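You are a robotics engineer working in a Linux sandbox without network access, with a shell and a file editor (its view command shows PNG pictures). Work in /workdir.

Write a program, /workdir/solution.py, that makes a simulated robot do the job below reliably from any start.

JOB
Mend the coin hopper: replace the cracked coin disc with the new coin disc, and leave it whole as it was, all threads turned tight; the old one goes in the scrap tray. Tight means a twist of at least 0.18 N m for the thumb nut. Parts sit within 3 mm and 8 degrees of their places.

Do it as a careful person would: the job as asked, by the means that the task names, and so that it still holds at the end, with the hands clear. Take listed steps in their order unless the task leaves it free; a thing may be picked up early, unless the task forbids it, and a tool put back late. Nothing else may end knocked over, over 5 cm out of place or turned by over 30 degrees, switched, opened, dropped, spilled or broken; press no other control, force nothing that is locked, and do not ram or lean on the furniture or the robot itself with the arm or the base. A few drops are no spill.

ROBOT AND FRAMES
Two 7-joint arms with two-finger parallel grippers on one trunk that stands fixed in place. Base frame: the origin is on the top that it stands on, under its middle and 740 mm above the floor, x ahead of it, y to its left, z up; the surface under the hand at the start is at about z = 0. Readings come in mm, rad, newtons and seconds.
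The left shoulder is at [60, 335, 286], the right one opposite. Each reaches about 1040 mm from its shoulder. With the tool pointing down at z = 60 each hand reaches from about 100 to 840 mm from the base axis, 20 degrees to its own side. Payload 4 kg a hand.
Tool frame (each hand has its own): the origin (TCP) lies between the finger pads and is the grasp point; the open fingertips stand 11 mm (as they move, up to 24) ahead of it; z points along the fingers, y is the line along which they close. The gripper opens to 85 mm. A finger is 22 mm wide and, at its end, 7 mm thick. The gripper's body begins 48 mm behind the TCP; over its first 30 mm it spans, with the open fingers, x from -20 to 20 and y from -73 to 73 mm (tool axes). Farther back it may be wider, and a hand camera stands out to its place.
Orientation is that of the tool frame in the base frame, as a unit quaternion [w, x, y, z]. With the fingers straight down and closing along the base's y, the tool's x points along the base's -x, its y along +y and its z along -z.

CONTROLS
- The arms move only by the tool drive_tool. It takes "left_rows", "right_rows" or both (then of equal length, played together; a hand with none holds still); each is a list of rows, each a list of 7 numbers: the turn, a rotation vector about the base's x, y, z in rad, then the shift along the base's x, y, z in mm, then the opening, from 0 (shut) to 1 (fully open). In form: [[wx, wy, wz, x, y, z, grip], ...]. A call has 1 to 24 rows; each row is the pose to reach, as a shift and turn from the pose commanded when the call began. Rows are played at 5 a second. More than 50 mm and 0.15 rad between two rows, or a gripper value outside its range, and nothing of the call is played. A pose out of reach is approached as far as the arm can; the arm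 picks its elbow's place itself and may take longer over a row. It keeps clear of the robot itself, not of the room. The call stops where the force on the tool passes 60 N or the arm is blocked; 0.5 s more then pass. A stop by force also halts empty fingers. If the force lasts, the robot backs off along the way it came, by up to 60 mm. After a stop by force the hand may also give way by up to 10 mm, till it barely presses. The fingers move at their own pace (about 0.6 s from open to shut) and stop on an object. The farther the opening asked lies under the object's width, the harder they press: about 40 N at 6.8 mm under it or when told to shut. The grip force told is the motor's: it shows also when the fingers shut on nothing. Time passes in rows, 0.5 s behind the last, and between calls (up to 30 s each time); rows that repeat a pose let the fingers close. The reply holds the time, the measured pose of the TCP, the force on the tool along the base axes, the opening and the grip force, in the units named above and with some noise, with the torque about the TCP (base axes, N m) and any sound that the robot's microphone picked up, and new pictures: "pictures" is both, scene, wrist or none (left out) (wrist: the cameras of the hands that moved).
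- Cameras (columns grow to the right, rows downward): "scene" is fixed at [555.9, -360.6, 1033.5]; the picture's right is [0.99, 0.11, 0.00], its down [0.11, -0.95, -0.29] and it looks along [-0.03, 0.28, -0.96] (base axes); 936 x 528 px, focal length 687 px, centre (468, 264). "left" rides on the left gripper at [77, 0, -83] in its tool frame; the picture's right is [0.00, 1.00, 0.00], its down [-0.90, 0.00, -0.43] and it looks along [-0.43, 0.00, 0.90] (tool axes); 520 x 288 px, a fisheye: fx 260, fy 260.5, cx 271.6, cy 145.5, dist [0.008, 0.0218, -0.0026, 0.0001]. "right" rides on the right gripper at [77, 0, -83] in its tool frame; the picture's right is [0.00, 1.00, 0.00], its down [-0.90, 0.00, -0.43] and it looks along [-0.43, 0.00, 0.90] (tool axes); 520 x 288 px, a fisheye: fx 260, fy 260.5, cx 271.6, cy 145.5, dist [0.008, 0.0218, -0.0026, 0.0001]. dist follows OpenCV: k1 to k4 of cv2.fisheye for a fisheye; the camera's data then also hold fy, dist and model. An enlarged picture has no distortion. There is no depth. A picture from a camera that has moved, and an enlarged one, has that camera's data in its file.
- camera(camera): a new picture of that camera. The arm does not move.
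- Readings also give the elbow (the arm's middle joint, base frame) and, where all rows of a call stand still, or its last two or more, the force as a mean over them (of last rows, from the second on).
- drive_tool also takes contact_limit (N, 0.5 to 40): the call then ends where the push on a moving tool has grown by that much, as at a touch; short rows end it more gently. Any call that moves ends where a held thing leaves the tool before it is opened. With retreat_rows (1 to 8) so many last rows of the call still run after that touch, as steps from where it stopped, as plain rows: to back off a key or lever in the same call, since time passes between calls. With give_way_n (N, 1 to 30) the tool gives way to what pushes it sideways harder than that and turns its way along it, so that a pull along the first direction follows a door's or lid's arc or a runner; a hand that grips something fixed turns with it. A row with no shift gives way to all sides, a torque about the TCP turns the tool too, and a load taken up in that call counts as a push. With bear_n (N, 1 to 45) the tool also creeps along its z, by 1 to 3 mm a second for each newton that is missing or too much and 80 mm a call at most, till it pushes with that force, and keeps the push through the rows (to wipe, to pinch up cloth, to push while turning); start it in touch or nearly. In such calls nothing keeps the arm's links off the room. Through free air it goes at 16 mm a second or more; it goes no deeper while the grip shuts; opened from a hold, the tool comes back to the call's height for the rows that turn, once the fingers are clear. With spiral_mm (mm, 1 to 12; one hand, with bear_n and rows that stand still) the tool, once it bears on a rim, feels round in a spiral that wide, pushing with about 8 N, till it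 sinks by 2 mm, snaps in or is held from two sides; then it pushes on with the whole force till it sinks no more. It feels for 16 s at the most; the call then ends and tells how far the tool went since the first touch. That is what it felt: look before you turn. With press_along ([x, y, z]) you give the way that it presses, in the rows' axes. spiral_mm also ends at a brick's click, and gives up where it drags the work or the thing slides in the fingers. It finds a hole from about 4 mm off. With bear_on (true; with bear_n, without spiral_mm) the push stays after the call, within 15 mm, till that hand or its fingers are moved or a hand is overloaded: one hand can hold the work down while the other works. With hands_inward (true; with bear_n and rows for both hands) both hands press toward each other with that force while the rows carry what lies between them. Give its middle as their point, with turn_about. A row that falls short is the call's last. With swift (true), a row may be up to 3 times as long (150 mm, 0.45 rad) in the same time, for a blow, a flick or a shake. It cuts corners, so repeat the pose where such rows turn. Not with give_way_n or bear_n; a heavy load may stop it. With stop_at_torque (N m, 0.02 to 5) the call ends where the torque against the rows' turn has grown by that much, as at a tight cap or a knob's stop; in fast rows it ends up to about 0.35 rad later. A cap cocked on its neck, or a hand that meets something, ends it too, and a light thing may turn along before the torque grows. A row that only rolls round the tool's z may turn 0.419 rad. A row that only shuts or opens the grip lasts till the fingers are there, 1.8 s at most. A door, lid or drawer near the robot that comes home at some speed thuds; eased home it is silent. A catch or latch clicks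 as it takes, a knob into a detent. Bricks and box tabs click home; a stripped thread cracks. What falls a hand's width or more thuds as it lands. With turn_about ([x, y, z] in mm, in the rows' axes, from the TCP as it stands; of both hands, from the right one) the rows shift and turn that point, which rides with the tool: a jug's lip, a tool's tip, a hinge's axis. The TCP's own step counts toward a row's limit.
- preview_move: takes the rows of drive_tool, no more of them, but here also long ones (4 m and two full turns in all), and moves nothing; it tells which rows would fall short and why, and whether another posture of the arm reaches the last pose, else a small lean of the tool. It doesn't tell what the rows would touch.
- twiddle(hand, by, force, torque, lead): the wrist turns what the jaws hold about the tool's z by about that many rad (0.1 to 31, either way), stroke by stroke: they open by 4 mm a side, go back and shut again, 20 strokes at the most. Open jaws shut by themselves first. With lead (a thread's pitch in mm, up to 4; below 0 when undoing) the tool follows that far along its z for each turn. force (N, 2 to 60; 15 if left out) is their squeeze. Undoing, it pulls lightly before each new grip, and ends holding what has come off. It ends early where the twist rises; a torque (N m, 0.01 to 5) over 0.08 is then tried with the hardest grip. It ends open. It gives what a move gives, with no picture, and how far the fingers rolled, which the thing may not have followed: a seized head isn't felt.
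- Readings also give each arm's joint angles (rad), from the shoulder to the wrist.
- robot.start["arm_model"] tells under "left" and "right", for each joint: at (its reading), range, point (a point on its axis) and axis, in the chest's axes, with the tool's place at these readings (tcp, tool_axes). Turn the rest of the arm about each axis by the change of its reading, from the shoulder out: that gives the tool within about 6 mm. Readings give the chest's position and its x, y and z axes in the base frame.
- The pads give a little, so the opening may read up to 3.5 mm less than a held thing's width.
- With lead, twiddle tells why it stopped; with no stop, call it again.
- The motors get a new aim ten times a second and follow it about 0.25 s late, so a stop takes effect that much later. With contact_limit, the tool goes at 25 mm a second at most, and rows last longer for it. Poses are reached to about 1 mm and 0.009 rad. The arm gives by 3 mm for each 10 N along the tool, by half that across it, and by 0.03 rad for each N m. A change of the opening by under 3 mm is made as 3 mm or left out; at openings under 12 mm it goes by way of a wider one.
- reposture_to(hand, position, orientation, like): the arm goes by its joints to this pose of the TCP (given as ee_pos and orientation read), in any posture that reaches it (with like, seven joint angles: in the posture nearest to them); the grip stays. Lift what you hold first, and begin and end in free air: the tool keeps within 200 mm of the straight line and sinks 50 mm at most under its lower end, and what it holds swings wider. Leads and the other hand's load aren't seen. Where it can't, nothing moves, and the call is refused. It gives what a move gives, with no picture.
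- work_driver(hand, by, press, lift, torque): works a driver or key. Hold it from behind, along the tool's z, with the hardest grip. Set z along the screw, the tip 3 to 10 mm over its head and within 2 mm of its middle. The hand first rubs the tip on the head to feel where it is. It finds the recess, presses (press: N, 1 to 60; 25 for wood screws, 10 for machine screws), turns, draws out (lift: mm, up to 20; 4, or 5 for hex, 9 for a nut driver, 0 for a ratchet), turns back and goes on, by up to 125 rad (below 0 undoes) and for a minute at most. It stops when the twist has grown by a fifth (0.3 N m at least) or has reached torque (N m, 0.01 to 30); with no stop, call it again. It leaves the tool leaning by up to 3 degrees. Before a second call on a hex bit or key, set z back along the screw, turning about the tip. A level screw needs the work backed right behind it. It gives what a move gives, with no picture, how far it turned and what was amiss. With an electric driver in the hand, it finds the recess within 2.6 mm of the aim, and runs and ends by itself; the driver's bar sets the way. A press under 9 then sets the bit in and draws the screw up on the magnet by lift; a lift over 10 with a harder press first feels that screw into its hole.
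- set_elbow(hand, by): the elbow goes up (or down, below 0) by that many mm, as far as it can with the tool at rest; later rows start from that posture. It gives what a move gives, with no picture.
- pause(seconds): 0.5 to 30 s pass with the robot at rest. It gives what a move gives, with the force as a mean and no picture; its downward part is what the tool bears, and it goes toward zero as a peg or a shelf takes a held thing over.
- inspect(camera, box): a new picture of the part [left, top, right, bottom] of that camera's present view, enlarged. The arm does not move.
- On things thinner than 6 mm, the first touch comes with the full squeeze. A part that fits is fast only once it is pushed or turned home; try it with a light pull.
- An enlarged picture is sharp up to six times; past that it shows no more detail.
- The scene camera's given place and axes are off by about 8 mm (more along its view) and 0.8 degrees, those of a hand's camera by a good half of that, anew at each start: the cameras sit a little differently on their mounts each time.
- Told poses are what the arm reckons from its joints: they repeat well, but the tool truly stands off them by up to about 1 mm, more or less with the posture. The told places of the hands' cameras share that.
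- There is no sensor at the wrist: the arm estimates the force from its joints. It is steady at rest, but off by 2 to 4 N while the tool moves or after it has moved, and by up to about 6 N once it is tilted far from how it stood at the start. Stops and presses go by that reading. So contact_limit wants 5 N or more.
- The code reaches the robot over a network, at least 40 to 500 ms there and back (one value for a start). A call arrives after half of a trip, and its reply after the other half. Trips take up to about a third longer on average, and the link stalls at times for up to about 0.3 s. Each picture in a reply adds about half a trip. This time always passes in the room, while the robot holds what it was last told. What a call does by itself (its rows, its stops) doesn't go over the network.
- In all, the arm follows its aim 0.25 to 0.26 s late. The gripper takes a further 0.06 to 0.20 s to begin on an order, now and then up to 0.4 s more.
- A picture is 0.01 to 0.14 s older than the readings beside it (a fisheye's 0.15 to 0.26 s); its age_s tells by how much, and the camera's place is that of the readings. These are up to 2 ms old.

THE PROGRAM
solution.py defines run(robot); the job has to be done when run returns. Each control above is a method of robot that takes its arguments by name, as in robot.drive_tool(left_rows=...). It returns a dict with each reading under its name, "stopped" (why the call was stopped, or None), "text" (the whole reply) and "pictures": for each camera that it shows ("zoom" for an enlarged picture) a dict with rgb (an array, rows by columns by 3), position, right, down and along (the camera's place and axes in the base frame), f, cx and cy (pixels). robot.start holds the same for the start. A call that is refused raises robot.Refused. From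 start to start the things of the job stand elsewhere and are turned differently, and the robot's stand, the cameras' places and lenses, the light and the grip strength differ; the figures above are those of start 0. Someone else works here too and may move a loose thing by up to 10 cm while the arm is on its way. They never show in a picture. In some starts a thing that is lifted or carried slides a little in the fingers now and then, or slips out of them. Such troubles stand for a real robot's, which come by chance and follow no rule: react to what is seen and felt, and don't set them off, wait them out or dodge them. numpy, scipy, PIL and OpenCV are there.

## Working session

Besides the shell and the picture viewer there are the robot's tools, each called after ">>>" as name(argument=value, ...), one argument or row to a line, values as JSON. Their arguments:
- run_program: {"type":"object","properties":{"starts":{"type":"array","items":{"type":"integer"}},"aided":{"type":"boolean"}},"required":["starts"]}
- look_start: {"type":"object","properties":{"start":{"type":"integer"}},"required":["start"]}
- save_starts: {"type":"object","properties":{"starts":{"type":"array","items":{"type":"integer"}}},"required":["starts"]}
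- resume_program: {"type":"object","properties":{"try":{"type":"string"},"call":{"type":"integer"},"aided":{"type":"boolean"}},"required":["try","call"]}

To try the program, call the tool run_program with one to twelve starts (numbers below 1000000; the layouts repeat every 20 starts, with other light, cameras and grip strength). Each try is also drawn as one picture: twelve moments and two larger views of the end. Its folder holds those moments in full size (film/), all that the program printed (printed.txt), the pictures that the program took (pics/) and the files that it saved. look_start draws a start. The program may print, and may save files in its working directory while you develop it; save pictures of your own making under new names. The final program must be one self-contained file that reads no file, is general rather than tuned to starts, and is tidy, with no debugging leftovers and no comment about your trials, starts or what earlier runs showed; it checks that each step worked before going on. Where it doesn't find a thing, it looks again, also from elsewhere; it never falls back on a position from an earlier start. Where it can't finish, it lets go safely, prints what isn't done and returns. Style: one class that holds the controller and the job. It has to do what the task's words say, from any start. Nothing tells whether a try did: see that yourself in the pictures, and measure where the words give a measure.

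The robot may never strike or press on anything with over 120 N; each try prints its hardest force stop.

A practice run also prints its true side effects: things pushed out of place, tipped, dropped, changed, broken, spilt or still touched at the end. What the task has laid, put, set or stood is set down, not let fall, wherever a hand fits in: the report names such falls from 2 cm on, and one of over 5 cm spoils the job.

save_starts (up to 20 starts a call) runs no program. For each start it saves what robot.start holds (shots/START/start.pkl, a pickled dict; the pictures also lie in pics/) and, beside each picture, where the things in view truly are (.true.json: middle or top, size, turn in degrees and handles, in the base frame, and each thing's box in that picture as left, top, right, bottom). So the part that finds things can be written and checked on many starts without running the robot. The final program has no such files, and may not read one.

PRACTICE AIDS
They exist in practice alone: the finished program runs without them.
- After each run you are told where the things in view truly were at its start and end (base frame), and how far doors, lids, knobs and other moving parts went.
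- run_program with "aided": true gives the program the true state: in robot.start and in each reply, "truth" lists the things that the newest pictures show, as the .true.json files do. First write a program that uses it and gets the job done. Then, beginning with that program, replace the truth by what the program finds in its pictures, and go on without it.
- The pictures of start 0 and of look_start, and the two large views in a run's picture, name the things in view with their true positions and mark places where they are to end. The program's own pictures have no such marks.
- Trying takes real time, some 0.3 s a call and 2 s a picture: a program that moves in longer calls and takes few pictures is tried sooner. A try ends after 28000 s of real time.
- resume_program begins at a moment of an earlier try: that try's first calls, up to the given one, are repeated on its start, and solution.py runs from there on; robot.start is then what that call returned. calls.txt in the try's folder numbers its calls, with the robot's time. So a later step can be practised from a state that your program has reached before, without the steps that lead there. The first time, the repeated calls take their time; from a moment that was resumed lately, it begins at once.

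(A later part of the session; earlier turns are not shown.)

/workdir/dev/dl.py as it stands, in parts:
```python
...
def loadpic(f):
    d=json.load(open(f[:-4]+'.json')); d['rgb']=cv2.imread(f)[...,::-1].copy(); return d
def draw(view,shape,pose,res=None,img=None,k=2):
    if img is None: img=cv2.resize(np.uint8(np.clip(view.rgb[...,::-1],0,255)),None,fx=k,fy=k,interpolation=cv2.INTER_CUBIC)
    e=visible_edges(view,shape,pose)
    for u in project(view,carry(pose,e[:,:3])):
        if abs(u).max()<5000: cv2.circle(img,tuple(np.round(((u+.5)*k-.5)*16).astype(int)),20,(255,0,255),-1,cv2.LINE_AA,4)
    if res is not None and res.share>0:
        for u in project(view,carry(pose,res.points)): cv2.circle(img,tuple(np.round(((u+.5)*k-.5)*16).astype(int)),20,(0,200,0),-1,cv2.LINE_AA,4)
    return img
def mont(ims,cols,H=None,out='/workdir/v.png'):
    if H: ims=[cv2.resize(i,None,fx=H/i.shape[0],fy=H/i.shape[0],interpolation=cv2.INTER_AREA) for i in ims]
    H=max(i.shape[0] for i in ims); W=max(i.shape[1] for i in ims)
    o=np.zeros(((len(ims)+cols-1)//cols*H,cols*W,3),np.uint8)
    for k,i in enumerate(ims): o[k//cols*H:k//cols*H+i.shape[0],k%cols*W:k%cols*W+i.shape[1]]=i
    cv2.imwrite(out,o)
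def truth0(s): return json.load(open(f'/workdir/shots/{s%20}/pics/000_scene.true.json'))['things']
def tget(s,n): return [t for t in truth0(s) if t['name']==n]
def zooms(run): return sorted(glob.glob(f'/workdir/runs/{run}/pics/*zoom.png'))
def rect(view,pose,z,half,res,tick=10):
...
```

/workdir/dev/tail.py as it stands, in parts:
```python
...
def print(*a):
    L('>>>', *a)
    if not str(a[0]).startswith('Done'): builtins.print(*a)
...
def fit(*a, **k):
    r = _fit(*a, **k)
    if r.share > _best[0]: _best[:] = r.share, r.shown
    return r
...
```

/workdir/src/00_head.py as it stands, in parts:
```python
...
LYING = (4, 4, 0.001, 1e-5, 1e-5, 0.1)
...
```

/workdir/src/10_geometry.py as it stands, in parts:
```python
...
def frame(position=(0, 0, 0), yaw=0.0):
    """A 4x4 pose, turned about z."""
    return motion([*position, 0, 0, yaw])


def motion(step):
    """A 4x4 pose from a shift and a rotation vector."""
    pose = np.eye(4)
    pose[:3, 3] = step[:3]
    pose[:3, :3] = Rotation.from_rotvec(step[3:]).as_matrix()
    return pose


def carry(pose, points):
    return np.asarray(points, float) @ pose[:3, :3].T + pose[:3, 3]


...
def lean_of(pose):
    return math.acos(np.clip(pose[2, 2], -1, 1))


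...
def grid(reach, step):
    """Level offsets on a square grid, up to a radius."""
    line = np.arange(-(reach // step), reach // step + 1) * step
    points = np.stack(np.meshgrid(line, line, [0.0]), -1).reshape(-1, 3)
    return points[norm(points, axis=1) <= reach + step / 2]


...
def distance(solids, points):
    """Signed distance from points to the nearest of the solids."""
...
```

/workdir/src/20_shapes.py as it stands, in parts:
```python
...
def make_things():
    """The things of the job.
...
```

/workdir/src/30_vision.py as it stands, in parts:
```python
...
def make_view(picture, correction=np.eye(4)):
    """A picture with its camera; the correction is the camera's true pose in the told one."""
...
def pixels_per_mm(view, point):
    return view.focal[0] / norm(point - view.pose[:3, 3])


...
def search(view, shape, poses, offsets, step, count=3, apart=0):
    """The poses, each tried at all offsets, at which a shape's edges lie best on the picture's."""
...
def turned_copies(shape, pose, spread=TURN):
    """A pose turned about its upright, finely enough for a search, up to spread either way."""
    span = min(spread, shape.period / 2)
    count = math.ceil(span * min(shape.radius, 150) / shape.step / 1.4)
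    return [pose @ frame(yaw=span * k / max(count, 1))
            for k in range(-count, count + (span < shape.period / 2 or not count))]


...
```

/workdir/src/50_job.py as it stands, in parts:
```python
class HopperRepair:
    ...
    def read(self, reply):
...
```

```bash
cd /workdir && sed -n '309,322p;347,354p;474,486p' runs/014_start1/log.txt | cut -c1-215 | sed 's/take_off\///; s/unscrew\///'; echo; sed -n '514,578p' runs/014_start1/log.txt | grep -v settle | cut -c1-215 | sed 's/put_on\///; s/tighten\///; s/ e \[[^]]*\]//; s/l0.0. //'
```

```text
253 450s l bring_over/travel/follow 1  [397.6 -18.  165.1] r0.02 l0.21 sw-0.05 e [0.1 0.3 0.1] F [0.1, -0.4, -0.1] Tz -0.02 w 24.0 g 41.0 
254 452s l bring_over/travel/follow 9  [710.3 -38.8 164.8] r0.32 l0.21 sw0.06 e [ 0.8 -0.2 -0.2] F [-0.7, 0.7, 0.7] Tz 0.02 w 24.0 g 40.8 
255 454s l bring_over/travel/follow 4  [708.8 -38.4  83. ] r0.32 l0.22 sw0.07 e [-0.7  0.2  0.2] F [-0.1, 0.2, 0.0] Tz 0.02 w 24.0 g 40.6 
256 inspect {'camera': 'left', 'box': [122, 0, 437, 287]} measure/sight/zoom pic 54
   SIGHT scrap tray share 0.86/0.33 cpu 0.3 [721.8 -43.4   0. ] -25.9 lean 0.0 err [-2.2  0.6 -0.5] yaw 0.1 tilt 0
257 inspect {'camera': 'left', 'box': [180, 86, 360, 257]} set_down/check_hold/zoom pic 55
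   HOLD cracked coin disc share 0.92/0.53 [-4.2 -0.  33.7] lean 0.3 err [-0.2 -0.1 -0.4] yaw -0.4 tilt 0
258 457s l scrap_old_disc/set_down/slide 4 {'contact_limit': 9} [711.5 -39.7  46.8] r0.33 l0.21 sw0.06 e [-0.2 -0.6 -0.1] F [-0.4, -2.0, 0.3] Tz 0.04 w 24.0 g 41.0 
259 458s l scrap_old_disc/set_down/slide 4 {'contact_limit': 6} [712.5 -39.2  37.3] r0.33 l0.21 sw0.07 e [ 0.8 -0.1  3.4] F [0.0, -1.2, 4.1] Tz 0.16 w 24.0 g 40.9 
260 459s l scrap_old_disc/set_down/slide 2 {'contact_limit': 9} [713.  -39.5  37. ] r0.34 l0.22 sw0.06 e [ 1.3 -0.4  7.1] F [-0.8, 0.0, 11.6] Tz 0.15 w 24.0 g 40.9 
>>> Trouble: the cracked coin disc doesn't come to rest where it should.
261 460s l _run_code/recover/slide 4  [711.  -38.7  86.5] r0.33 l0.21 sw0.06 e [ -2.    0.8 -10.5] F [-0.8, 0.9, -0.1] Tz -0.08 w 24.0 g 41.0 
262 464s l bring_over/travel/follow 13  [ 277.8 -286.2   86.1] r0.00 l0.21 sw-0.11 e [-0.8  0.7 -0.4] F [-0.8, 0.3, -0.6] Tz 0.09 w 24.0 g 40.8 
263 465s l bring_over/travel/follow 3  [ 279.  -287.4   59.2] r0.00 l0.21 sw-0.11 e [ 0.4 -0.5  0.3] F [0.6, -0.5, -1.4] Tz 0.02 w 24.0 g 40.9 
284 inspect {'camera': 'left', 'box': [181, 88, 360, 257]} set_down/check_hold/zoom pic 60
   HOLD cracked coin disc share 0.89/0.53 [-4.3  0.1 33.3] lean 0.1 err [ 0.1  0.  -1.1] yaw -0.0 tilt 0
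285 492s l scrap_old_disc/set_down/slide 3 {'contact_limit': 9} [714.8 -39.2  47.8] r-0.02 l0.21 sw-0.04 e [-0.2 -0.5  1.3] F [0.0, 0.1, -0.8] Tz 0.06 w 24.0 g 40.8 
286 494s l scrap_old_disc/set_down/slide 4 {'contact_limit': 6} [715.4 -38.5  36.8] r-0.02 l0.21 sw-0.03 e [0.4 0.2 3.3] F [-0.8, 0.0, 0.3] Tz 0.06 w 24.0 g 41.2 STOP stopped in row 4 (left hand): the force on the t
287 495s l set_down/release/set_jaws 1  [714.6 -39.3  36.7] r-0.01 l0.21 sw-0.04 e [-0.8 -0.8 -0.1] F [-0.4, 0.2, -0.3] Tz 0.13 w 35.6 g 0.0 
288 497s l set_down/release/slide 5  [714.4 -38.7  82. ] r-0.01 l0.21 sw-0.04 e [-0.2  0.6  0.3] F [-1.0, -0.5, 0.5] Tz -0.06 w 35.6 g 0.0 
289 inspect {'camera': 'left', 'box': [194, 78, 345, 225]} measure/sight/zoom pic 61
   SIGHT cracked coin disc share 0.87/0.73 cpu 0.4 [717.5 -40.2   4. ] 14.4 lean 0.0 err [ 0.5 -0.2 -0.5] yaw -0.6 tilt 0
391 631s l bring_over/travel/follow 3  [ 498.4 -150.   121.9] r-0.00 l0.00 sw-0.12 e [ 0.3 -0.5 -0.5] F [-0.3, -1.2, -0.6] Tz 0.12 w 26.5 g 41.3 
392 633s l bring_over/travel/follow 6  [488.5 -20.2 121.4] r-0.00 l0.01 sw-0.09 e [0.1 0.1 0. ] F [0.7, -1.0, -1.4] Tz -0.04 w 26.5 g 40.9 
393 635s l put_on/start_nut/stroke 6  [487.9 -20.6 121.1] r1.60 l0.01 sw0.84 e [-0.6 -0.4 -0.3] F [-1.5, -0.8, -1.2] Tz 0.04 w 26.5 g 41.3 
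394 inspect {'camera': 'left', 'box': [230, 155, 310, 223]} start_nut/check_hold/zoom pic 75
   HOLD first thumb nut share 0.99/0.93 [-1.4  0.1 34.2] lean 0.8 err [ 0.2 -1.  -0.6] yaw -0.0 tilt 1
395 637s l enter/settle/slide 4  [489.  -18.3 108.4] r1.60 l0.01 sw0.84 e [0.4 0.3 0.2] F [-1.1, -2.0, -1.5] Tz -0.03 w 26.5 g 41.4 
396 638s l enter/settle/slide 3  [489.  -18.3 108.5] r1.60 l0.01 sw0.84 e [0.4 0.3 0.3] F [-1.2, -2.0, -1.5] Tz -0.03 w 26.5 g 40.4 
397 639s l enter/settle/slide 3  [488.2 -19.1 108.2] r1.60 l0.01 sw0.84 e [-0.4 -0.5 -0. ] F [-1.5, -1.6, -1.3] Tz 0.04 w 26.5 g 40.5 
398 640s l enter/settle/slide 3  [489.1 -18.4 108. ] r1.60 l0.01 sw0.84 e [ 0.5  0.2 -0.2] F [-1.6, -1.6, -1.1] Tz 0.01 w 26.5 g 40.2 
399 641s l enter/settle/slide 3  [488.  -18.2 108.6] r1.60 l0.00 sw0.84 e [-0.6  0.4  0.4] F [-1.7, -2.0, -0.9] Tz 0.06 w 26.5 g 40.6 
400 642s l enter/settle/slide 3  [488.6 -18.9 108.3] r1.60 l0.01 sw0.84 e [-0.  -0.3  0.1] F [-1.2, -1.5, -1.2] Tz 0.09 w 26.5 g 41.2 
401 644s l start_nut/enter/slide 4 {'contact_limit': 7} [488.8 -19.1  97.4] r1.60 l0.00 sw0.83 e [ 0.2 -0.5  2.2] F [-1.4, -1.3, 4.0] Tz 0.13 w 26.5 g 40.8 
402 647s l put_on/start_nut/stroke 10  [487.3 -20.7  97.1] r-1.60 l0.01 sw-1.04 e [-1.5 -1.6  1.2] F [-5.5, -0.6, 6.4] Tz -0.03 w 26.5 g 40.6 

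430 724s l swing_back/stroke 11  [488.1 -20.1  93.9] r1.60 sw0.89 F [-0.3, -0.3, 0.6] Tz -0.09 w 35.1 g 0.1 
433 730s l stroke 10  [488.1 -20.1  92.6] r-1.60 sw-0.98 F [-2.0, 1.0, -1.0] Tz 0.12 w 26.5 g 19.7 
434 731s l twist_borne pause {'seconds': 0.8} [488.1 -20.1  92.6] r-1.60 sw-0.98 e  F [-1.1, 1.2, -1.1] Tz 0.14 w 26.5 g 19.5 
435 733s l twist_borne/set_jaws 1  [488.  -20.1  92.6] r-1.60 sw-0.98 F [-0.8, 1.2, -1.1] Tz 0.14 w 35.1 g 0.0 
436 734s l twist_borne pause {'seconds': 0.6} [488.  -20.1  92.6] r-1.60 sw-0.98 e  F [-0.8, 1.2, -1.0] Tz 0.14 w 35.1 g 0.0 
   TWIST 0.0
437 737s l swing_back/stroke 11  [487.9 -20.3  92.2] r1.60 sw0.68 F [-1.0, -0.7, 0.0] Tz -0.04 w 35.1 g 0.0 
439 742s l stroke 10  [488.  -20.1  92.5] r-1.60 sw-0.73 F [-0.3, -4.5, -0.1] Tz 0.06 w 26.5 g 19.7 
440 744s l twist_borne pause {'seconds': 0.8} [488.  -20.1  92.5] r-1.60 sw-0.73 e  F [-0.1, -4.6, -0.2] Tz 0.06 w 26.5 g 19.9 
441 745s l twist_borne/set_jaws 1  [488.  -19.6  92.6] r-1.60 sw-0.72 F [-0.8, -1.5, -0.9] Tz 0.06 w 35.1 g 0.1 
442 746s l twist_borne pause {'seconds': 0.6} [488.  -19.7  92.5] r-1.60 sw-0.72 e  F [-0.8, -1.4, -0.8] Tz 0.06 w 35.1 g 0.1 
   TWIST 0.0
443 749s l swing_back/stroke 10  [487.6 -19.6  92.2] r1.59 sw1.16 F [-0.8, -1.1, -0.3] Tz -0.01 w 35.1 g 0.1 
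444 752s l stroke 10  [487.8 -20.1  91.7] r-1.61 sw-0.73 F [-0.9, -4.4, -2.2] Tz 0.08 w 26.5 g 19.9 
445 754s l twist_borne pause {'seconds': 0.8} [487.8 -20.1  91.7] r-1.61 sw-0.73 e  F [-0.8, -4.3, -2.2] Tz 0.07 w 26.5 g 20.0 
446 755s l twist_borne/set_jaws 1  [488.1 -19.9  91.5] r-1.61 sw-0.73 F [-0.6, -0.9, -1.9] Tz -0.02 w 35.1 g 0.1 
447 756s l twist_borne pause {'seconds': 0.6} [488.1 -19.9  91.5] r-1.61 sw-0.73 e  F [-0.5, -0.8, -1.9] Tz -0.02 w 35.1 g 0.1 
   TWIST 0.09
448 760s l swing_back/stroke 11  [488.  -19.5  91.6] r1.60 sw0.76 F [0.3, -0.7, 0.0] Tz 0.0 w 35.1 g 0.1 
449 763s l stroke 10  [489.6 -18.6  92.6] r-1.60 sw-1.12 F [0.1, 2.1, 1.5] Tz 0.08 w 28.1 g 20.8 
450 765s l twist_borne pause {'seconds': 0.8} [489.6 -18.6  92.6] r-1.60 sw-1.11 e  F [0.5, 2.5, 1.3] Tz -0.04 w 28.1 g 21.1 
451 766s l twist_borne/set_jaws 1  [487.4 -19.4  91.6] r-1.59 sw-1.11 F [0.6, -0.5, -0.1] Tz -0.01 w 35.1 g 0.1 
452 767s l twist_borne pause {'seconds': 0.6} [487.5 -19.4  91.7] r-1.59 sw-1.11 e  F [0.6, -0.5, -0.1] Tz -0.01 w 35.1 g 0.0 
   TWIST -0.03
453 770s l swing_back/stroke 10  [487.8 -20.   91. ] r1.60 sw0.77 F [-1.0, -0.2, -1.3] Tz -0.02 w 35.1 g 0.0 
454 773s l stroke 10  [489.3 -18.7  92.2] r-1.60 sw-1.11 F [1.0, 2.6, 2.6] Tz -0.01 w 28.1 g 21.3 
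455 775s l twist_borne pause {'seconds': 0.8} [489.3 -18.8  92.2] r-1.60 sw-1.11 e  F [1.8, 3.2, 3.0] Tz -0.1 w 28.1 g 21.2 
456 776s l twist_borne/set_jaws 1  [487.7 -18.9  91.1] r-1.60 sw-1.12 F [1.1, 0.5, 0.2] Tz -0.07 w 35.1 g 0.0 
457 777s l twist_borne pause {'seconds': 0.6} [487.6 -18.9  91. ] r-1.60 sw-1.12 e  F [1.1, 0.6, 0.2] Tz -0.07 w 35.1 g 0.1 
   TWIST -0.03
458 781s l swing_back/stroke 11  [487.7 -19.9  91. ] r1.60 sw0.95 F [-1.4, -1.1, 0.2] Tz -0.09 w 35.1 g 0.0 
459 784s l stroke 10  [489.2 -18.8  91.6] r-1.60 sw-0.94 F [-0.8, 1.0, 1.9] Tz -0.16 w 28.1 g 20.2 
460 786s l twist_borne pause {'seconds': 0.8} [489.2 -18.8  91.6] r-1.60 sw-0.94 e  F [0.6, 1.5, 2.1] Tz -0.17 w 28.1 g 19.9 
461 786s l twist_borne/set_jaws 1  [487.6 -19.1  90.2] r-1.61 sw-0.94 F [0.6, -0.9, -0.2] Tz -0.08 w 35.1 g 0.1 
462 788s l twist_borne pause {'seconds': 0.6} [487.7 -19.1  90.5] r-1.61 sw-0.94 e  F [0.6, -0.8, -0.2] Tz -0.08 w 35.1 g 0.0 
   TWIST -0.09
463 791s l swing_back/stroke 11  [487.3 -19.8  90.2] r1.61 sw0.70 F [-0.3, -0.7, -1.0] Tz -0.02 w 35.1 g 0.1 
466 797s l stroke 10  [487.9 -20.3  91.6] r-1.60 sw-0.76 F [-1.9, 0.3, 2.5] Tz 0.02 w 28.1 g 20.8 
467 799s l twist_borne pause {'seconds': 0.8} [487.9 -20.3  91.6] r-1.60 sw-0.76 e  F [-1.4, 0.2, 2.4] Tz 0.01 w 28.1 g 20.2 
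468 800s l twist_borne/set_jaws 1  [487.9 -20.2  90.2] r-1.60 sw-0.76 F [-0.7, -0.5, -0.2] Tz 0.13 w 35.1 g 0.0 
469 801s l twist_borne pause {'seconds': 0.6} [488.  -20.2  90.3] r-1.60 sw-0.76 e  F [-0.7, -0.5, -0.2] Tz 0.12 w 35.1 g 0.1 
   TWIST -0.11
470 804s l swing_back/stroke 11  [487.4 -20.4  91. ] r1.60 sw0.81 F [0.3, 0.2, 0.0] Tz 0.13 w 35.1 g 0.0 
473 810s l stroke 10  [488.8 -19.4  92.8] r-1.60 sw-1.07 F [-0.2, 1.8, 1.5] Tz 0.13 w 28.1 g 20.6 
474 812s l twist_borne pause {'seconds': 0.8} [488.7 -19.4  92.8] r-1.60 sw-1.06 e  F [0.9, 2.0, 1.2] Tz 0.12 w 28.1 g 20.2 
475 813s l twist_borne/set_jaws 1  [487.3 -20.   91.2] r-1.60 sw-1.07 F [-0.2, 0.7, -0.7] Tz 0.03 w 35.1 g 0.0 
476 814s l twist_borne pause {'seconds': 0.6} [487.5 -19.9  91.5] r-1.60 sw-1.07 e  F [-0.1, 0.7, -0.6] Tz 0.03 w 35.1 g 0.1 
   TWIST 0.09
477 817s l swing_back/stroke 10  [487.3 -20.8  91.2] r1.60 sw0.82 F [1.6, -0.4, -0.2] Tz 0.04 w 35.1 g 0.0 
479 820s l swing_back/stroke 5  [488.2 -18.8  91.6] r0.49 sw0.13 F [-0.4, 0.8, -0.6] Tz 0.15 w 35.1 g 0.0 
481 822s l stroke 3  [487.7 -20.1  91.6] r0.31 sw0.09 F [-0.7, -0.7, 0.4] Tz 0.43 w 27.5 g 40.3 
482 824s l twist_borne pause {'seconds': 0.8} [487.6 -20.   91.5] r0.31 sw0.09 e  F [-0.4, 0.1, 0.5] Tz 0.37 w 27.5 g 41.0 
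483 825s l twist_borne/set_jaws 1  [487.6 -20.   91.5] r0.30 sw0.09 F [-0.7, 0.4, 0.4] Tz 0.0 w 35.6 g 0.0 
484 826s l twist_borne pause {'seconds': 0.6} [487.6 -20.   91.5] r0.30 sw0.09 e  F [-0.7, 0.4, 0.4] Tz 0.0 w 35.6 g 0.1 
   TWIST 0.37
485 828s l slide 2  [487.7 -19.8 136.5] r0.30 sw0.09 F [0.9, 0.0, -0.5] Tz -0.01 w 35.6 g 0.1 
```

```bash
cd /workdir && sed -n '646,669p' runs/014_start1/log.txt | grep -v -E "settle|pause" | cut -c1-215 | sed 's/put_on\///; s/tighten\///; s/ e \[[^]]*\]//; s/l0.0. //'; ls runs/014_start1/pics | head -40 | tr '\n' ' '; cat > dev/t9.py <<'EOF'
exec(open('/workdir/dev/dl.py').read())
T=make_things()
ims=[]
for run,s in (('014_start0',0),('014_start1',1)):
    log=open(f'/workdir/runs/{run}/log.txt').read().split('\n')
    files=sorted(f for f in glob.glob(f'/workdir/runs/{run}/pics/*.png'))
    pics=[(l,log[i+1]) for i,l in enumerate(log) if ' pic ' in l]
    files=[f for f in files if not os.path.basename(f).startswith('000')]
    for f,(l,n) in list(zip(files,pics))[:34]:
        if 'spot/sight' not in l: continue
        th={'hopper':T.hopper,'new':T.new,'scrap':T.tray}[n.split()[1]]
        t=tget(s,{'hopper':'hopper bowl','new':'coin disc','scrap':'scrap'}[n.split()[1]])[0]
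        v=make_view(loadpic(f)); P=frame((*t.get('centre',t.get('top'))[:2],0),math.radians(t['yaw']))
        ax=v.pose[:3,2]; c=v.pose[:3,3]+ax*((th.shape.height*.6-v.pose[2,3])/ax[2])
        if norm((c-P[:3,3])[:2])>45: continue
        o=[]
        for fr in (LYING,(4,4,15,.02,.02,.1)):
            r=max([fit(v,th.shape,p,fr,2.6) for p in search(v,th.shape,turned_copies(th.shape,P,.1),grid(30,2),2)],key=lambda r:r.share); o.append(f'{r.share:.2f} z {r.pose[2,3]:.0f} lean {math.degrees(lean_of(r.pose)):.1f}')
        print(run,os.path.basename(f),l.split()[3],n.split()[1],n.split('share')[1][:10],o,v.rgb.shape,round(pixels_per_mm(v,P[:3,3]),1))
        ims.append(draw(v,th.shape,r.pose,r,k=1))
mont(ims[:12],4,300)
EOF
python3 dev/t9.py
```

```text
548 953s l stroke 10  [311.7 -20.1  91.6] r-1.60 sw-0.87 F [-4.3, -1.6, -1.4] Tz 0.1 w 26.7 g 19.6 
550 956s l twist_borne/set_jaws 1  [311.7 -20.2  91.6] r-1.61 sw-0.86 F [-1.1, 0.3, -2.0] Tz 0.02 w 35.1 g 0.1 
   TWIST 0.16
552 960s l swing_back/stroke 8  [312.7 -20.4  91.4] r0.51 sw0.25 F [-0.5, -1.0, 0.0] Tz -0.01 w 35.1 g 0.0 
554 963s l stroke 3  [311.6 -19.7  91.5] r0.30 sw0.21 F [0.5, -1.6, -0.2] Tz 0.05 w 26.7 g 40.9 
556 965s l twist_borne/set_jaws 1  [311.6 -19.6  91.4] r0.30 sw0.21 F [0.3, 0.3, -0.2] Tz 0.12 w 34.8 g 0.0 
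   TWIST 0.08
558 968s l stroke 3  [311.6 -19.6  91.5] r0.10 sw0.18 F [0.1, -0.6, -0.7] Tz 0.25 w 27.5 g 40.4 
560 970s l twist_borne/set_jaws 1  [311.6 -19.6  91.4] r0.09 sw0.17 F [-0.1, -0.4, -0.6] Tz 0.0 w 35.6 g 0.0 
   TWIST 0.2
562 973s l stroke 3  [311.7 -19.5  91.4] r-0.09 sw0.14 F [-0.4, -1.4, 0.4] Tz 0.35 w 27.5 g 40.2 
564 976s l twist_borne/set_jaws 1  [311.7 -19.5  91.3] r-0.11 sw0.14 F [-0.4, -1.1, 0.2] Tz 0.0 w 35.6 g 0.0 
   TWIST 0.34
566 978s l slide 2  [311.4 -19.3 137.4] r-0.11 sw0.13 F [0.2, 0.6, -1.0] Tz 0.05 w 35.6 g 0.0 
000_left.json 000_left.png 000_right.json 000_right.png 000_scene.json 000_scene.png 001_scene.json 001_scene.png 002_zoom.json 002_zoom.png 003_zoom.json 003_zoom.png 004_zoom.json 004_zoom.png 005_left.json 005_left.png 007_zoom.json 007_zoom.png 008_zoom.json 008_zoom.png 010_zoom.json 010_zoom.png 011_right.json 011_right.png 012_zoom.json 012_zoom.png 029_scene.json 029_scene.png 030_left.json 030_left.png 031_right.json 031_right.png 043_scene.json 043_scene.png 044_scene.json 044_scene.png 045_zoom.json 045_zoom.png 046_zoom.json 046_zoom.png Traceback (most recent call last):
  File "/workdir/dev/t9.py", line 21, in <module>
    mont(ims[:12],4,300)
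    ~~~~^^^^^^^^^^^^^^^^
  File "<string>", line 16, in mont
ValueError: max() iterable argument is empty
```

```bash
cd /workdir && head -18 runs/014_start1/log.txt | cut -c1-120; ls runs/014_start1/pics/*png | wc -l; python3 - <<'EOF'
s=open('/workdir/dev/t9.py').read()
s=s.replace("for f,(l,n) in list(zip(files,pics))[:34]:","for l,n in pics[:34]:\n        f=f'/workdir/runs/{run}/pics/{int(l.split()[0]):03d}_zoom.png'\n        if not os.path.exists(f): print('missing',l); continue")
s=s.replace("if 'spot/sight' not in l: continue","if 'spot/sight' not in l: continue").replace("print('missing',l); ","")
open('/workdir/dev/t9.py','w').write(s)
EOF
python3 dev/t9.py
```

```text
1 camera {'camera': 'scene'} _run_code/survey/picture pic 1
2 inspect {'camera': 'scene', 'box': [328, 262, 479, 393]} spot/sight/zoom pic 2
   SIGHT hopper share 0.37/0.84 cpu 0.9 NONE
3 inspect {'camera': 'scene', 'box': [370, 218, 494, 368]} spot/sight/zoom pic 3
   SIGHT hopper share 0.17/0.83 cpu 0.9 NONE
4 inspect {'camera': 'scene', 'box': [327, 274, 434, 457]} spot/sight/zoom pic 4
   SIGHT hopper share 0.19/0.86 cpu 1.0 NONE
5 camera {'camera': 'left'} _run_code/survey/picture pic 5
6 inspect {'camera': 'left', 'box': [124, 39, 211, 174]} spot/sight/zoom pic 6
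   SIGHT hopper share 0.48/0.80 cpu 1.2 NONE
7 inspect {'camera': 'left', 'box': [129, 16, 220, 156]} spot/sight/zoom pic 7
   SIGHT hopper share 0.21/0.81 cpu 1.3 NONE
8 inspect {'camera': 'left', 'box': [143, 78, 232, 196]} spot/sight/zoom pic 8
   SIGHT hopper share 0.15/0.80 cpu 1.3 NONE
9 camera {'camera': 'right'} _run_code/survey/picture pic 9
10 inspect {'camera': 'right', 'box': [358, 0, 468, 165]} spot/sight/zoom pic 10
   SIGHT hopper share 0.62/0.79 cpu 1.2 [392.9 -14.2   0. ] 0.0 lean 0.0 err [-7.1  5.8  0. ] yaw 0.0 tilt 0
   LEAFLET False [np.float64(0.9186991869918699), 0.3554913294797688]
82Traceback (most recent call last):
  File "/workdir/dev/t9.py", line 23, in <module>
    mont(ims[:12],4,300)
    ~~~~^^^^^^^^^^^^^^^^
  File "<string>", line 16, in mont
ValueError: max() iterable argument is empty
```

```bash
cd /workdir && ls runs/014_start1/pics/*zoom.png | head -12 | xargs -n1 basename | tr '\n' ' '; head -12 runs/014_start1/calls.txt; python3 - <<'EOF'
s=open('/workdir/dev/t9.py').read()
s=s.replace("""    for l,n in pics[:34]:
        f=f'/workdir/runs/{run}/pics/{int(l.split()[0]):03d}_zoom.png'
""","""    for (l,n),f in zip([p for p in pics if 'inspect' in p[0]][:26],zooms(run)):
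""").replace("if ' pic ' in l","if ' pic ' in l and 'camera' in l").replace("n.split()[1]","n.split()[1]").replace("if norm((c-P[:3,3])[:2])>45: continue","if norm((c-P[:3,3])[:2])>45: print(l[:60],c); continue")
open('/workdir/dev/t9.py','w').write(s)
EOF
python3 dev/t9.py 2>&1 | cut -c1-170 | head -30; cat runs/014_start1/pics/002_zoom.json
```

```text
002_zoom.png 003_zoom.png 004_zoom.png 007_zoom.png 008_zoom.png 010_zoom.png 012_zoom.png 045_zoom.png 046_zoom.png 047_zoom.png 048_zoom.png 049_zoom.png 1 0.1 s camera
2 2.8 s inspect
3 3.8 s inspect
4 4.8 s inspect
5 5.9 s camera
6 10.7 s inspect
7 12.0 s inspect
8 13.4 s inspect
9 14.7 s camera
10 20.8 s inspect
11 26.1 s drive_tool
12 27.7 s drive_tool
2 inspect {'camera': 'scene', 'box': [377, 168, 535, 268]} s [524.06 -72.53  64.8 ]
3 inspect {'camera': 'scene', 'box': [415, 166, 573, 266]} s [524.06 -72.53  64.8 ]
4 inspect {'camera': 'scene', 'box': [376, 194, 533, 297]} s [524.06 -72.53  64.8 ]
6 inspect {'camera': 'left', 'box': [90, 66, 182, 207]} spot [507.02 190.31  64.8 ]
8 inspect {'camera': 'scene', 'box': [551, 265, 628, 341]} s [522.31 -56.65  11.4 ]
9 inspect {'camera': 'scene', 'box': [555, 290, 632, 367]} s [522.31 -56.65  11.4 ]
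10 inspect {'camera': 'scene', 'box': [278, 2, 347, 64]} spo [522.31 -56.65  11.4 ]
11 inspect {'camera': 'scene', 'box': [565, 123, 688, 239]}  [522.63 -59.51  21.  ]
12 inspect {'camera': 'scene', 'box': [574, 144, 699, 262]}  [522.63 -59.51  21.  ]
13 inspect {'camera': 'scene', 'box': [541, 129, 666, 249]}  [522.63 -59.51  21.  ]
27 inspect {'camera': 'left', 'box': [444, 46, 511, 132]} sp [441.59 -60.85  11.4 ]
30 inspect {'camera': 'scene', 'box': [565, 122, 688, 238]}  [522.63 -59.51  21.  ]
31 inspect {'camera': 'scene', 'box': [574, 147, 696, 260]}  [522.63 -59.51  21.  ]
32 inspect {'camera': 'scene', 'box': [542, 129, 665, 247]}  [522.63 -59.51  21.  ]
36 inspect {'camera': 'left', 'box': [27, 0, 146, 78]} spot/ [448.51  24.17  21.  ]
2 inspect {'camera': 'scene', 'box': [328, 262, 479, 393]} s [519.73  -5.18  64.8 ]
3 inspect {'camera': 'scene', 'box': [370, 218, 494, 368]} s [519.73  -5.18  64.8 ]
4 inspect {'camera': 'scene', 'box': [327, 274, 434, 457]} s [519.73  -5.18  64.8 ]
6 inspect {'camera': 'left', 'box': [124, 39, 211, 174]} spo [460.7  153.98  64.8 ]
7 inspect {'camera': 'left', 'box': [129, 16, 220, 156]} spo [460.68 154.    64.8 ]
8 inspect {'camera': 'left', 'box': [143, 78, 232, 196]} spo [460.7  153.98  64.8 ]
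10 inspect {'camera': 'right', 'box': [358, 0, 468, 165]} sp [ 485.27 -193.76   64.8 ]
36 inspect {'camera': 'scene', 'box': [426, 185, 503, 259]}  [530.07   7.28  11.4 ]
37 inspect {'camera': 'scene', 'box': [422, 210, 500, 285]}  [530.07   7.28  11.4 ]
38 inspect {'camera': 'scene', 'box': [342, 17, 414, 83]} sp [530.07   7.28  11.4 ]
39 inspect {'camera': 'scene', 'box': [530, 147, 657, 269]}  [528.21   5.04  21.  ]
40 inspect {'camera': 'scene', 'box': [538, 176, 662, 295]}  [528.21   5.04  21.  ]
41 inspect {'camera': 'scene', 'box': [522, 121, 650, 244]}  [528.21   5.04  21.  ]
55 inspect {'camera': 'left', 'box': [228, 172, 313, 242]} s [479.07   4.04  11.4 ]
57 inspect {'camera': 'left', 'box': [104, 195, 226, 287]} s [475.16   1.68  21.  ]
{"position": [340.6, -220.9, 989.4], "right": [0.7693, -0.6389, 0.0], "down": [-0.6114, -0.7362, -0.2902], "along": [0.1854, 0.2233, -0.957], "f": 2923.5, "cx": 728.0, "cy": 8.1, "age_s": 0.077}
```

```bash
cd /workdir && python3 - <<'EOF'
s=open('/workdir/dev/t9.py').read()
s=s.replace("ax=v.pose[:3,2];","ax=v.pose[:3,:3]@np.r_[(np.array(v.rgb.shape[1::-1])/2-v.centre)/v.focal,1];").replace("print(l[:60],c); continue","continue").replace(">45",">25")
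open('/workdir/dev/t9.py','w').write(s)
EOF
python3 dev/t9.py 2>&1 | cut -c1-190 | head -30
```

```text
014_start0 002_zoom.png 'scene', hopper  0.27/0.82 ['0.25 z 0 lean 0.0', '0.86 z 16 lean 0.3'] (528, 936, 3) 3.3
014_start0 007_zoom.png 'left', hopper  0.56/0.79 ['0.55 z 0 lean 0.0', '0.92 z 2 lean 0.6'] (520, 520, 3) 1.6
014_start0 010_zoom.png 'scene', new  0.39/0.85 ['0.38 z 0 lean 0.0', '0.91 z 13 lean 0.3'] (528, 936, 3) 4.4
014_start0 013_zoom.png 'scene', scrap  0.51/0.75 ['0.50 z 0 lean 0.0', '0.75 z 5 lean 1.2'] (528, 936, 3) 2.7
014_start0 035_zoom.png 'left', new  0.89/0.83 ['0.61 z -0 lean 0.0', '0.92 z -2 lean 0.3'] (520, 520, 3) 2.4
014_start0 038_zoom.png 'scene', scrap  0.44/0.75 ['0.45 z 0 lean 0.0', '0.81 z 5 lean 1.1'] (528, 936, 3) 2.7
014_start1 002_zoom.png 'scene', hopper  0.37/0.84 ['0.32 z -0 lean 0.0', '0.89 z -17 lean 0.4'] (528, 936, 3) 2.9
014_start1 045_zoom.png 'scene', new  0.50/0.85 ['0.49 z -0 lean 0.0', '0.92 z -20 lean 0.6'] (528, 936, 3) 4.9
014_start1 048_zoom.png 'scene', scrap  0.54/0.75 ['0.54 z 0 lean 0.0', '0.63 z 3 lean 0.8'] (528, 936, 3) 2.9
014_start1 068_zoom.png 'left', new  0.86/0.82 ['0.39 z -0 lean 0.0', '0.90 z -5 lean 0.1'] (520, 520, 3) 4.3
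014_start1 071_zoom.png 'left', scrap  0.35/0.75 ['0.28 z -0 lean 0.0', '0.34 z -1 lean 0.7'] (520, 520, 3) 1.8
014_start1 075_zoom.png 'scene', scrap  0.57/0.75 ['0.52 z 0 lean 0.0', '0.65 z 4 lean 0.8'] (528, 936, 3) 2.9
```

View /workdir/v.png

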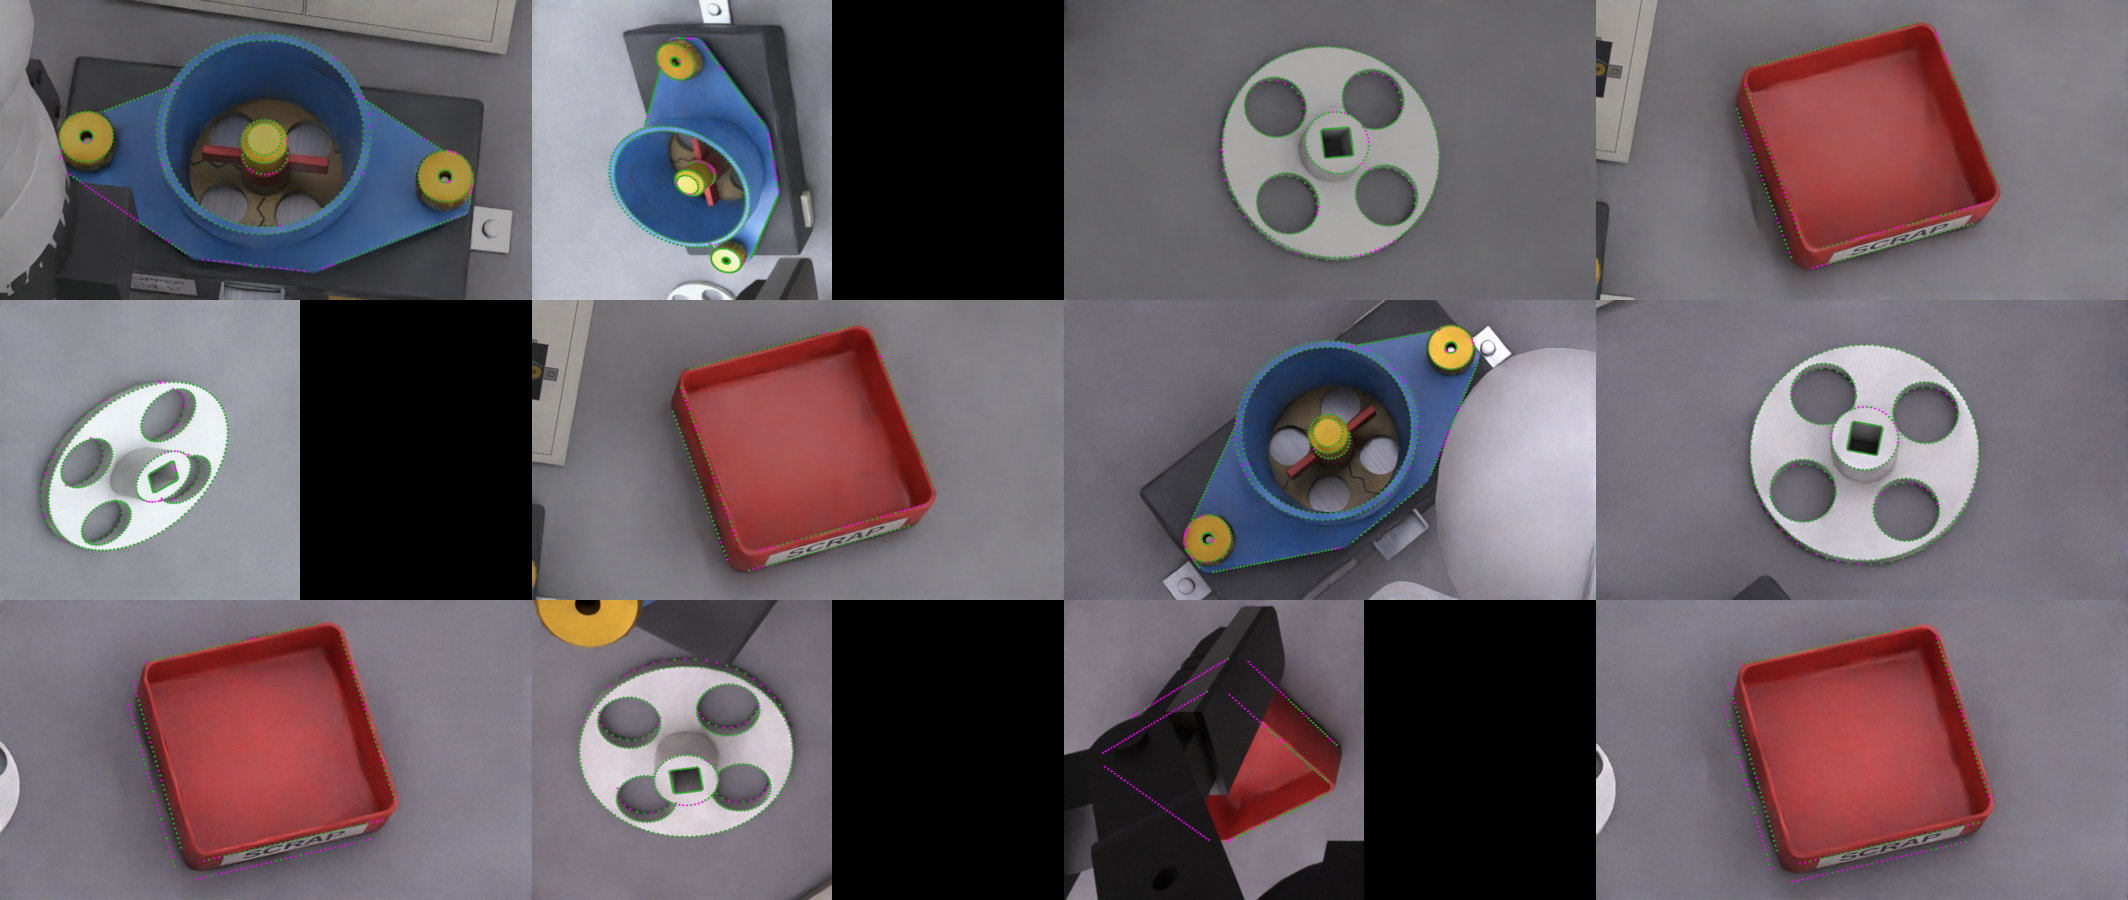

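```bash
cd /workdir && python3 - <<'EOF'
def rep(a,b,n=1):
    global s
    assert s.count(a)==n,(a,s.count(a))
    s=s.replace(a,b)
s=open('src/30_vision.py').read()
rep('''    clear = (distance(shape.solids, carry(inv(pose), rays)).min(1) > -0.2) \\
        & (distance(view.hidden, rays).min(1) > 0.5)
''','''    depths = np.minimum(np.arange(30, 190, 3), norm(points - view.pose[:3, 3], axis=1)[:, None] - 1.5)
    clear = (distance(shape.solids, carry(inv(pose), rays)).min(1) > -0.2) \\
        & (distance(view.hidden, view.pose[:3, 3] - towards[:, None] * depths[..., None]).min(1) > 0.5)
''')
open('src/30_vision.py','w').write(s)
EOF
cat > dev/t10.py <<'EOF'
exec(open('/workdir/dev/dl.py').read())
print([t for t in truth0(1) if 'scrap' in t['name']])
ims=[]
for run,s in (('014_start0',0),('014_start1',1)):
    log=open(f'/workdir/runs/{run}/log.txt').read().split('\n')
    pics=[(l,log[i+1]) for i,l in enumerate(log) if ' pic ' in l and 'inspect' in l]
    C={0:motion([-7.5,-.9,-.1,*np.radians([.4,.5,-.3])]),1:motion([.3,5.5,-2,*np.radians([.1,0,.1])])}[s]
    for (l,n),f in zip(pics,zooms(run)):
        if 'scrap tray' in n and "'left'" in l and 'NONE' not in n:
            t=tget(s,'scrap')[0]; P=frame((*t['top'][:2],0),math.radians(t['yaw']))
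            v=make_view(loadpic(f),C); print(f,n)
            ims.append(rect(v,P,35,(75,75),.25))
mont(ims[:3],3)
EOF
python3 dev/t10.py
```

```text
[{'name': 'scrap', 'top': [724.0, -44.0, 4.0], 'size': [119.0, 119.0], 'yaw': -26.0}, {'name': 'scrap tray', 'centre': [724.0, -44.0, 18.0], 'size': [125.0, 125.0, 35.0], 'yaw': -26.0, 'tilt': 0, 'foot_top_z': [0.0, 35.0], 'box': [541, 156, 647, 257]}]
/workdir/runs/014_start0/pics/045_zoom.png    SIGHT scrap tray share 0.65/0.71 cpu 0.2 [758.1 100.7   0. ] 22.8 lean 0.0 err [ 1.1  0.7 -0.5] yaw -0.2 tilt 0
/workdir/runs/014_start0/pics/253_zoom.png    SIGHT scrap tray share 0.69/0.34 cpu 0.4 [756.4 101.6   0. ] 22.7 lean 0.0 err [-0.6  1.6 -0.5] yaw -0.3 tilt 0
/workdir/runs/014_start1/pics/295_zoom.png    SIGHT scrap tray share 0.86/0.33 cpu 0.3 [721.8 -43.4   0. ] -25.9 lean 0.0 err [-2.2  0.6 -0.5] yaw 0.1 tilt 0
/workdir/runs/014_start1/pics/323_zoom.png    SIGHT scrap tray share 1.00/0.30 cpu 0.3 [724.3 -43.7   0. ] -25.8 lean 0.0 err [ 0.3  0.3 -0.5] yaw 0.2 tilt 0
```

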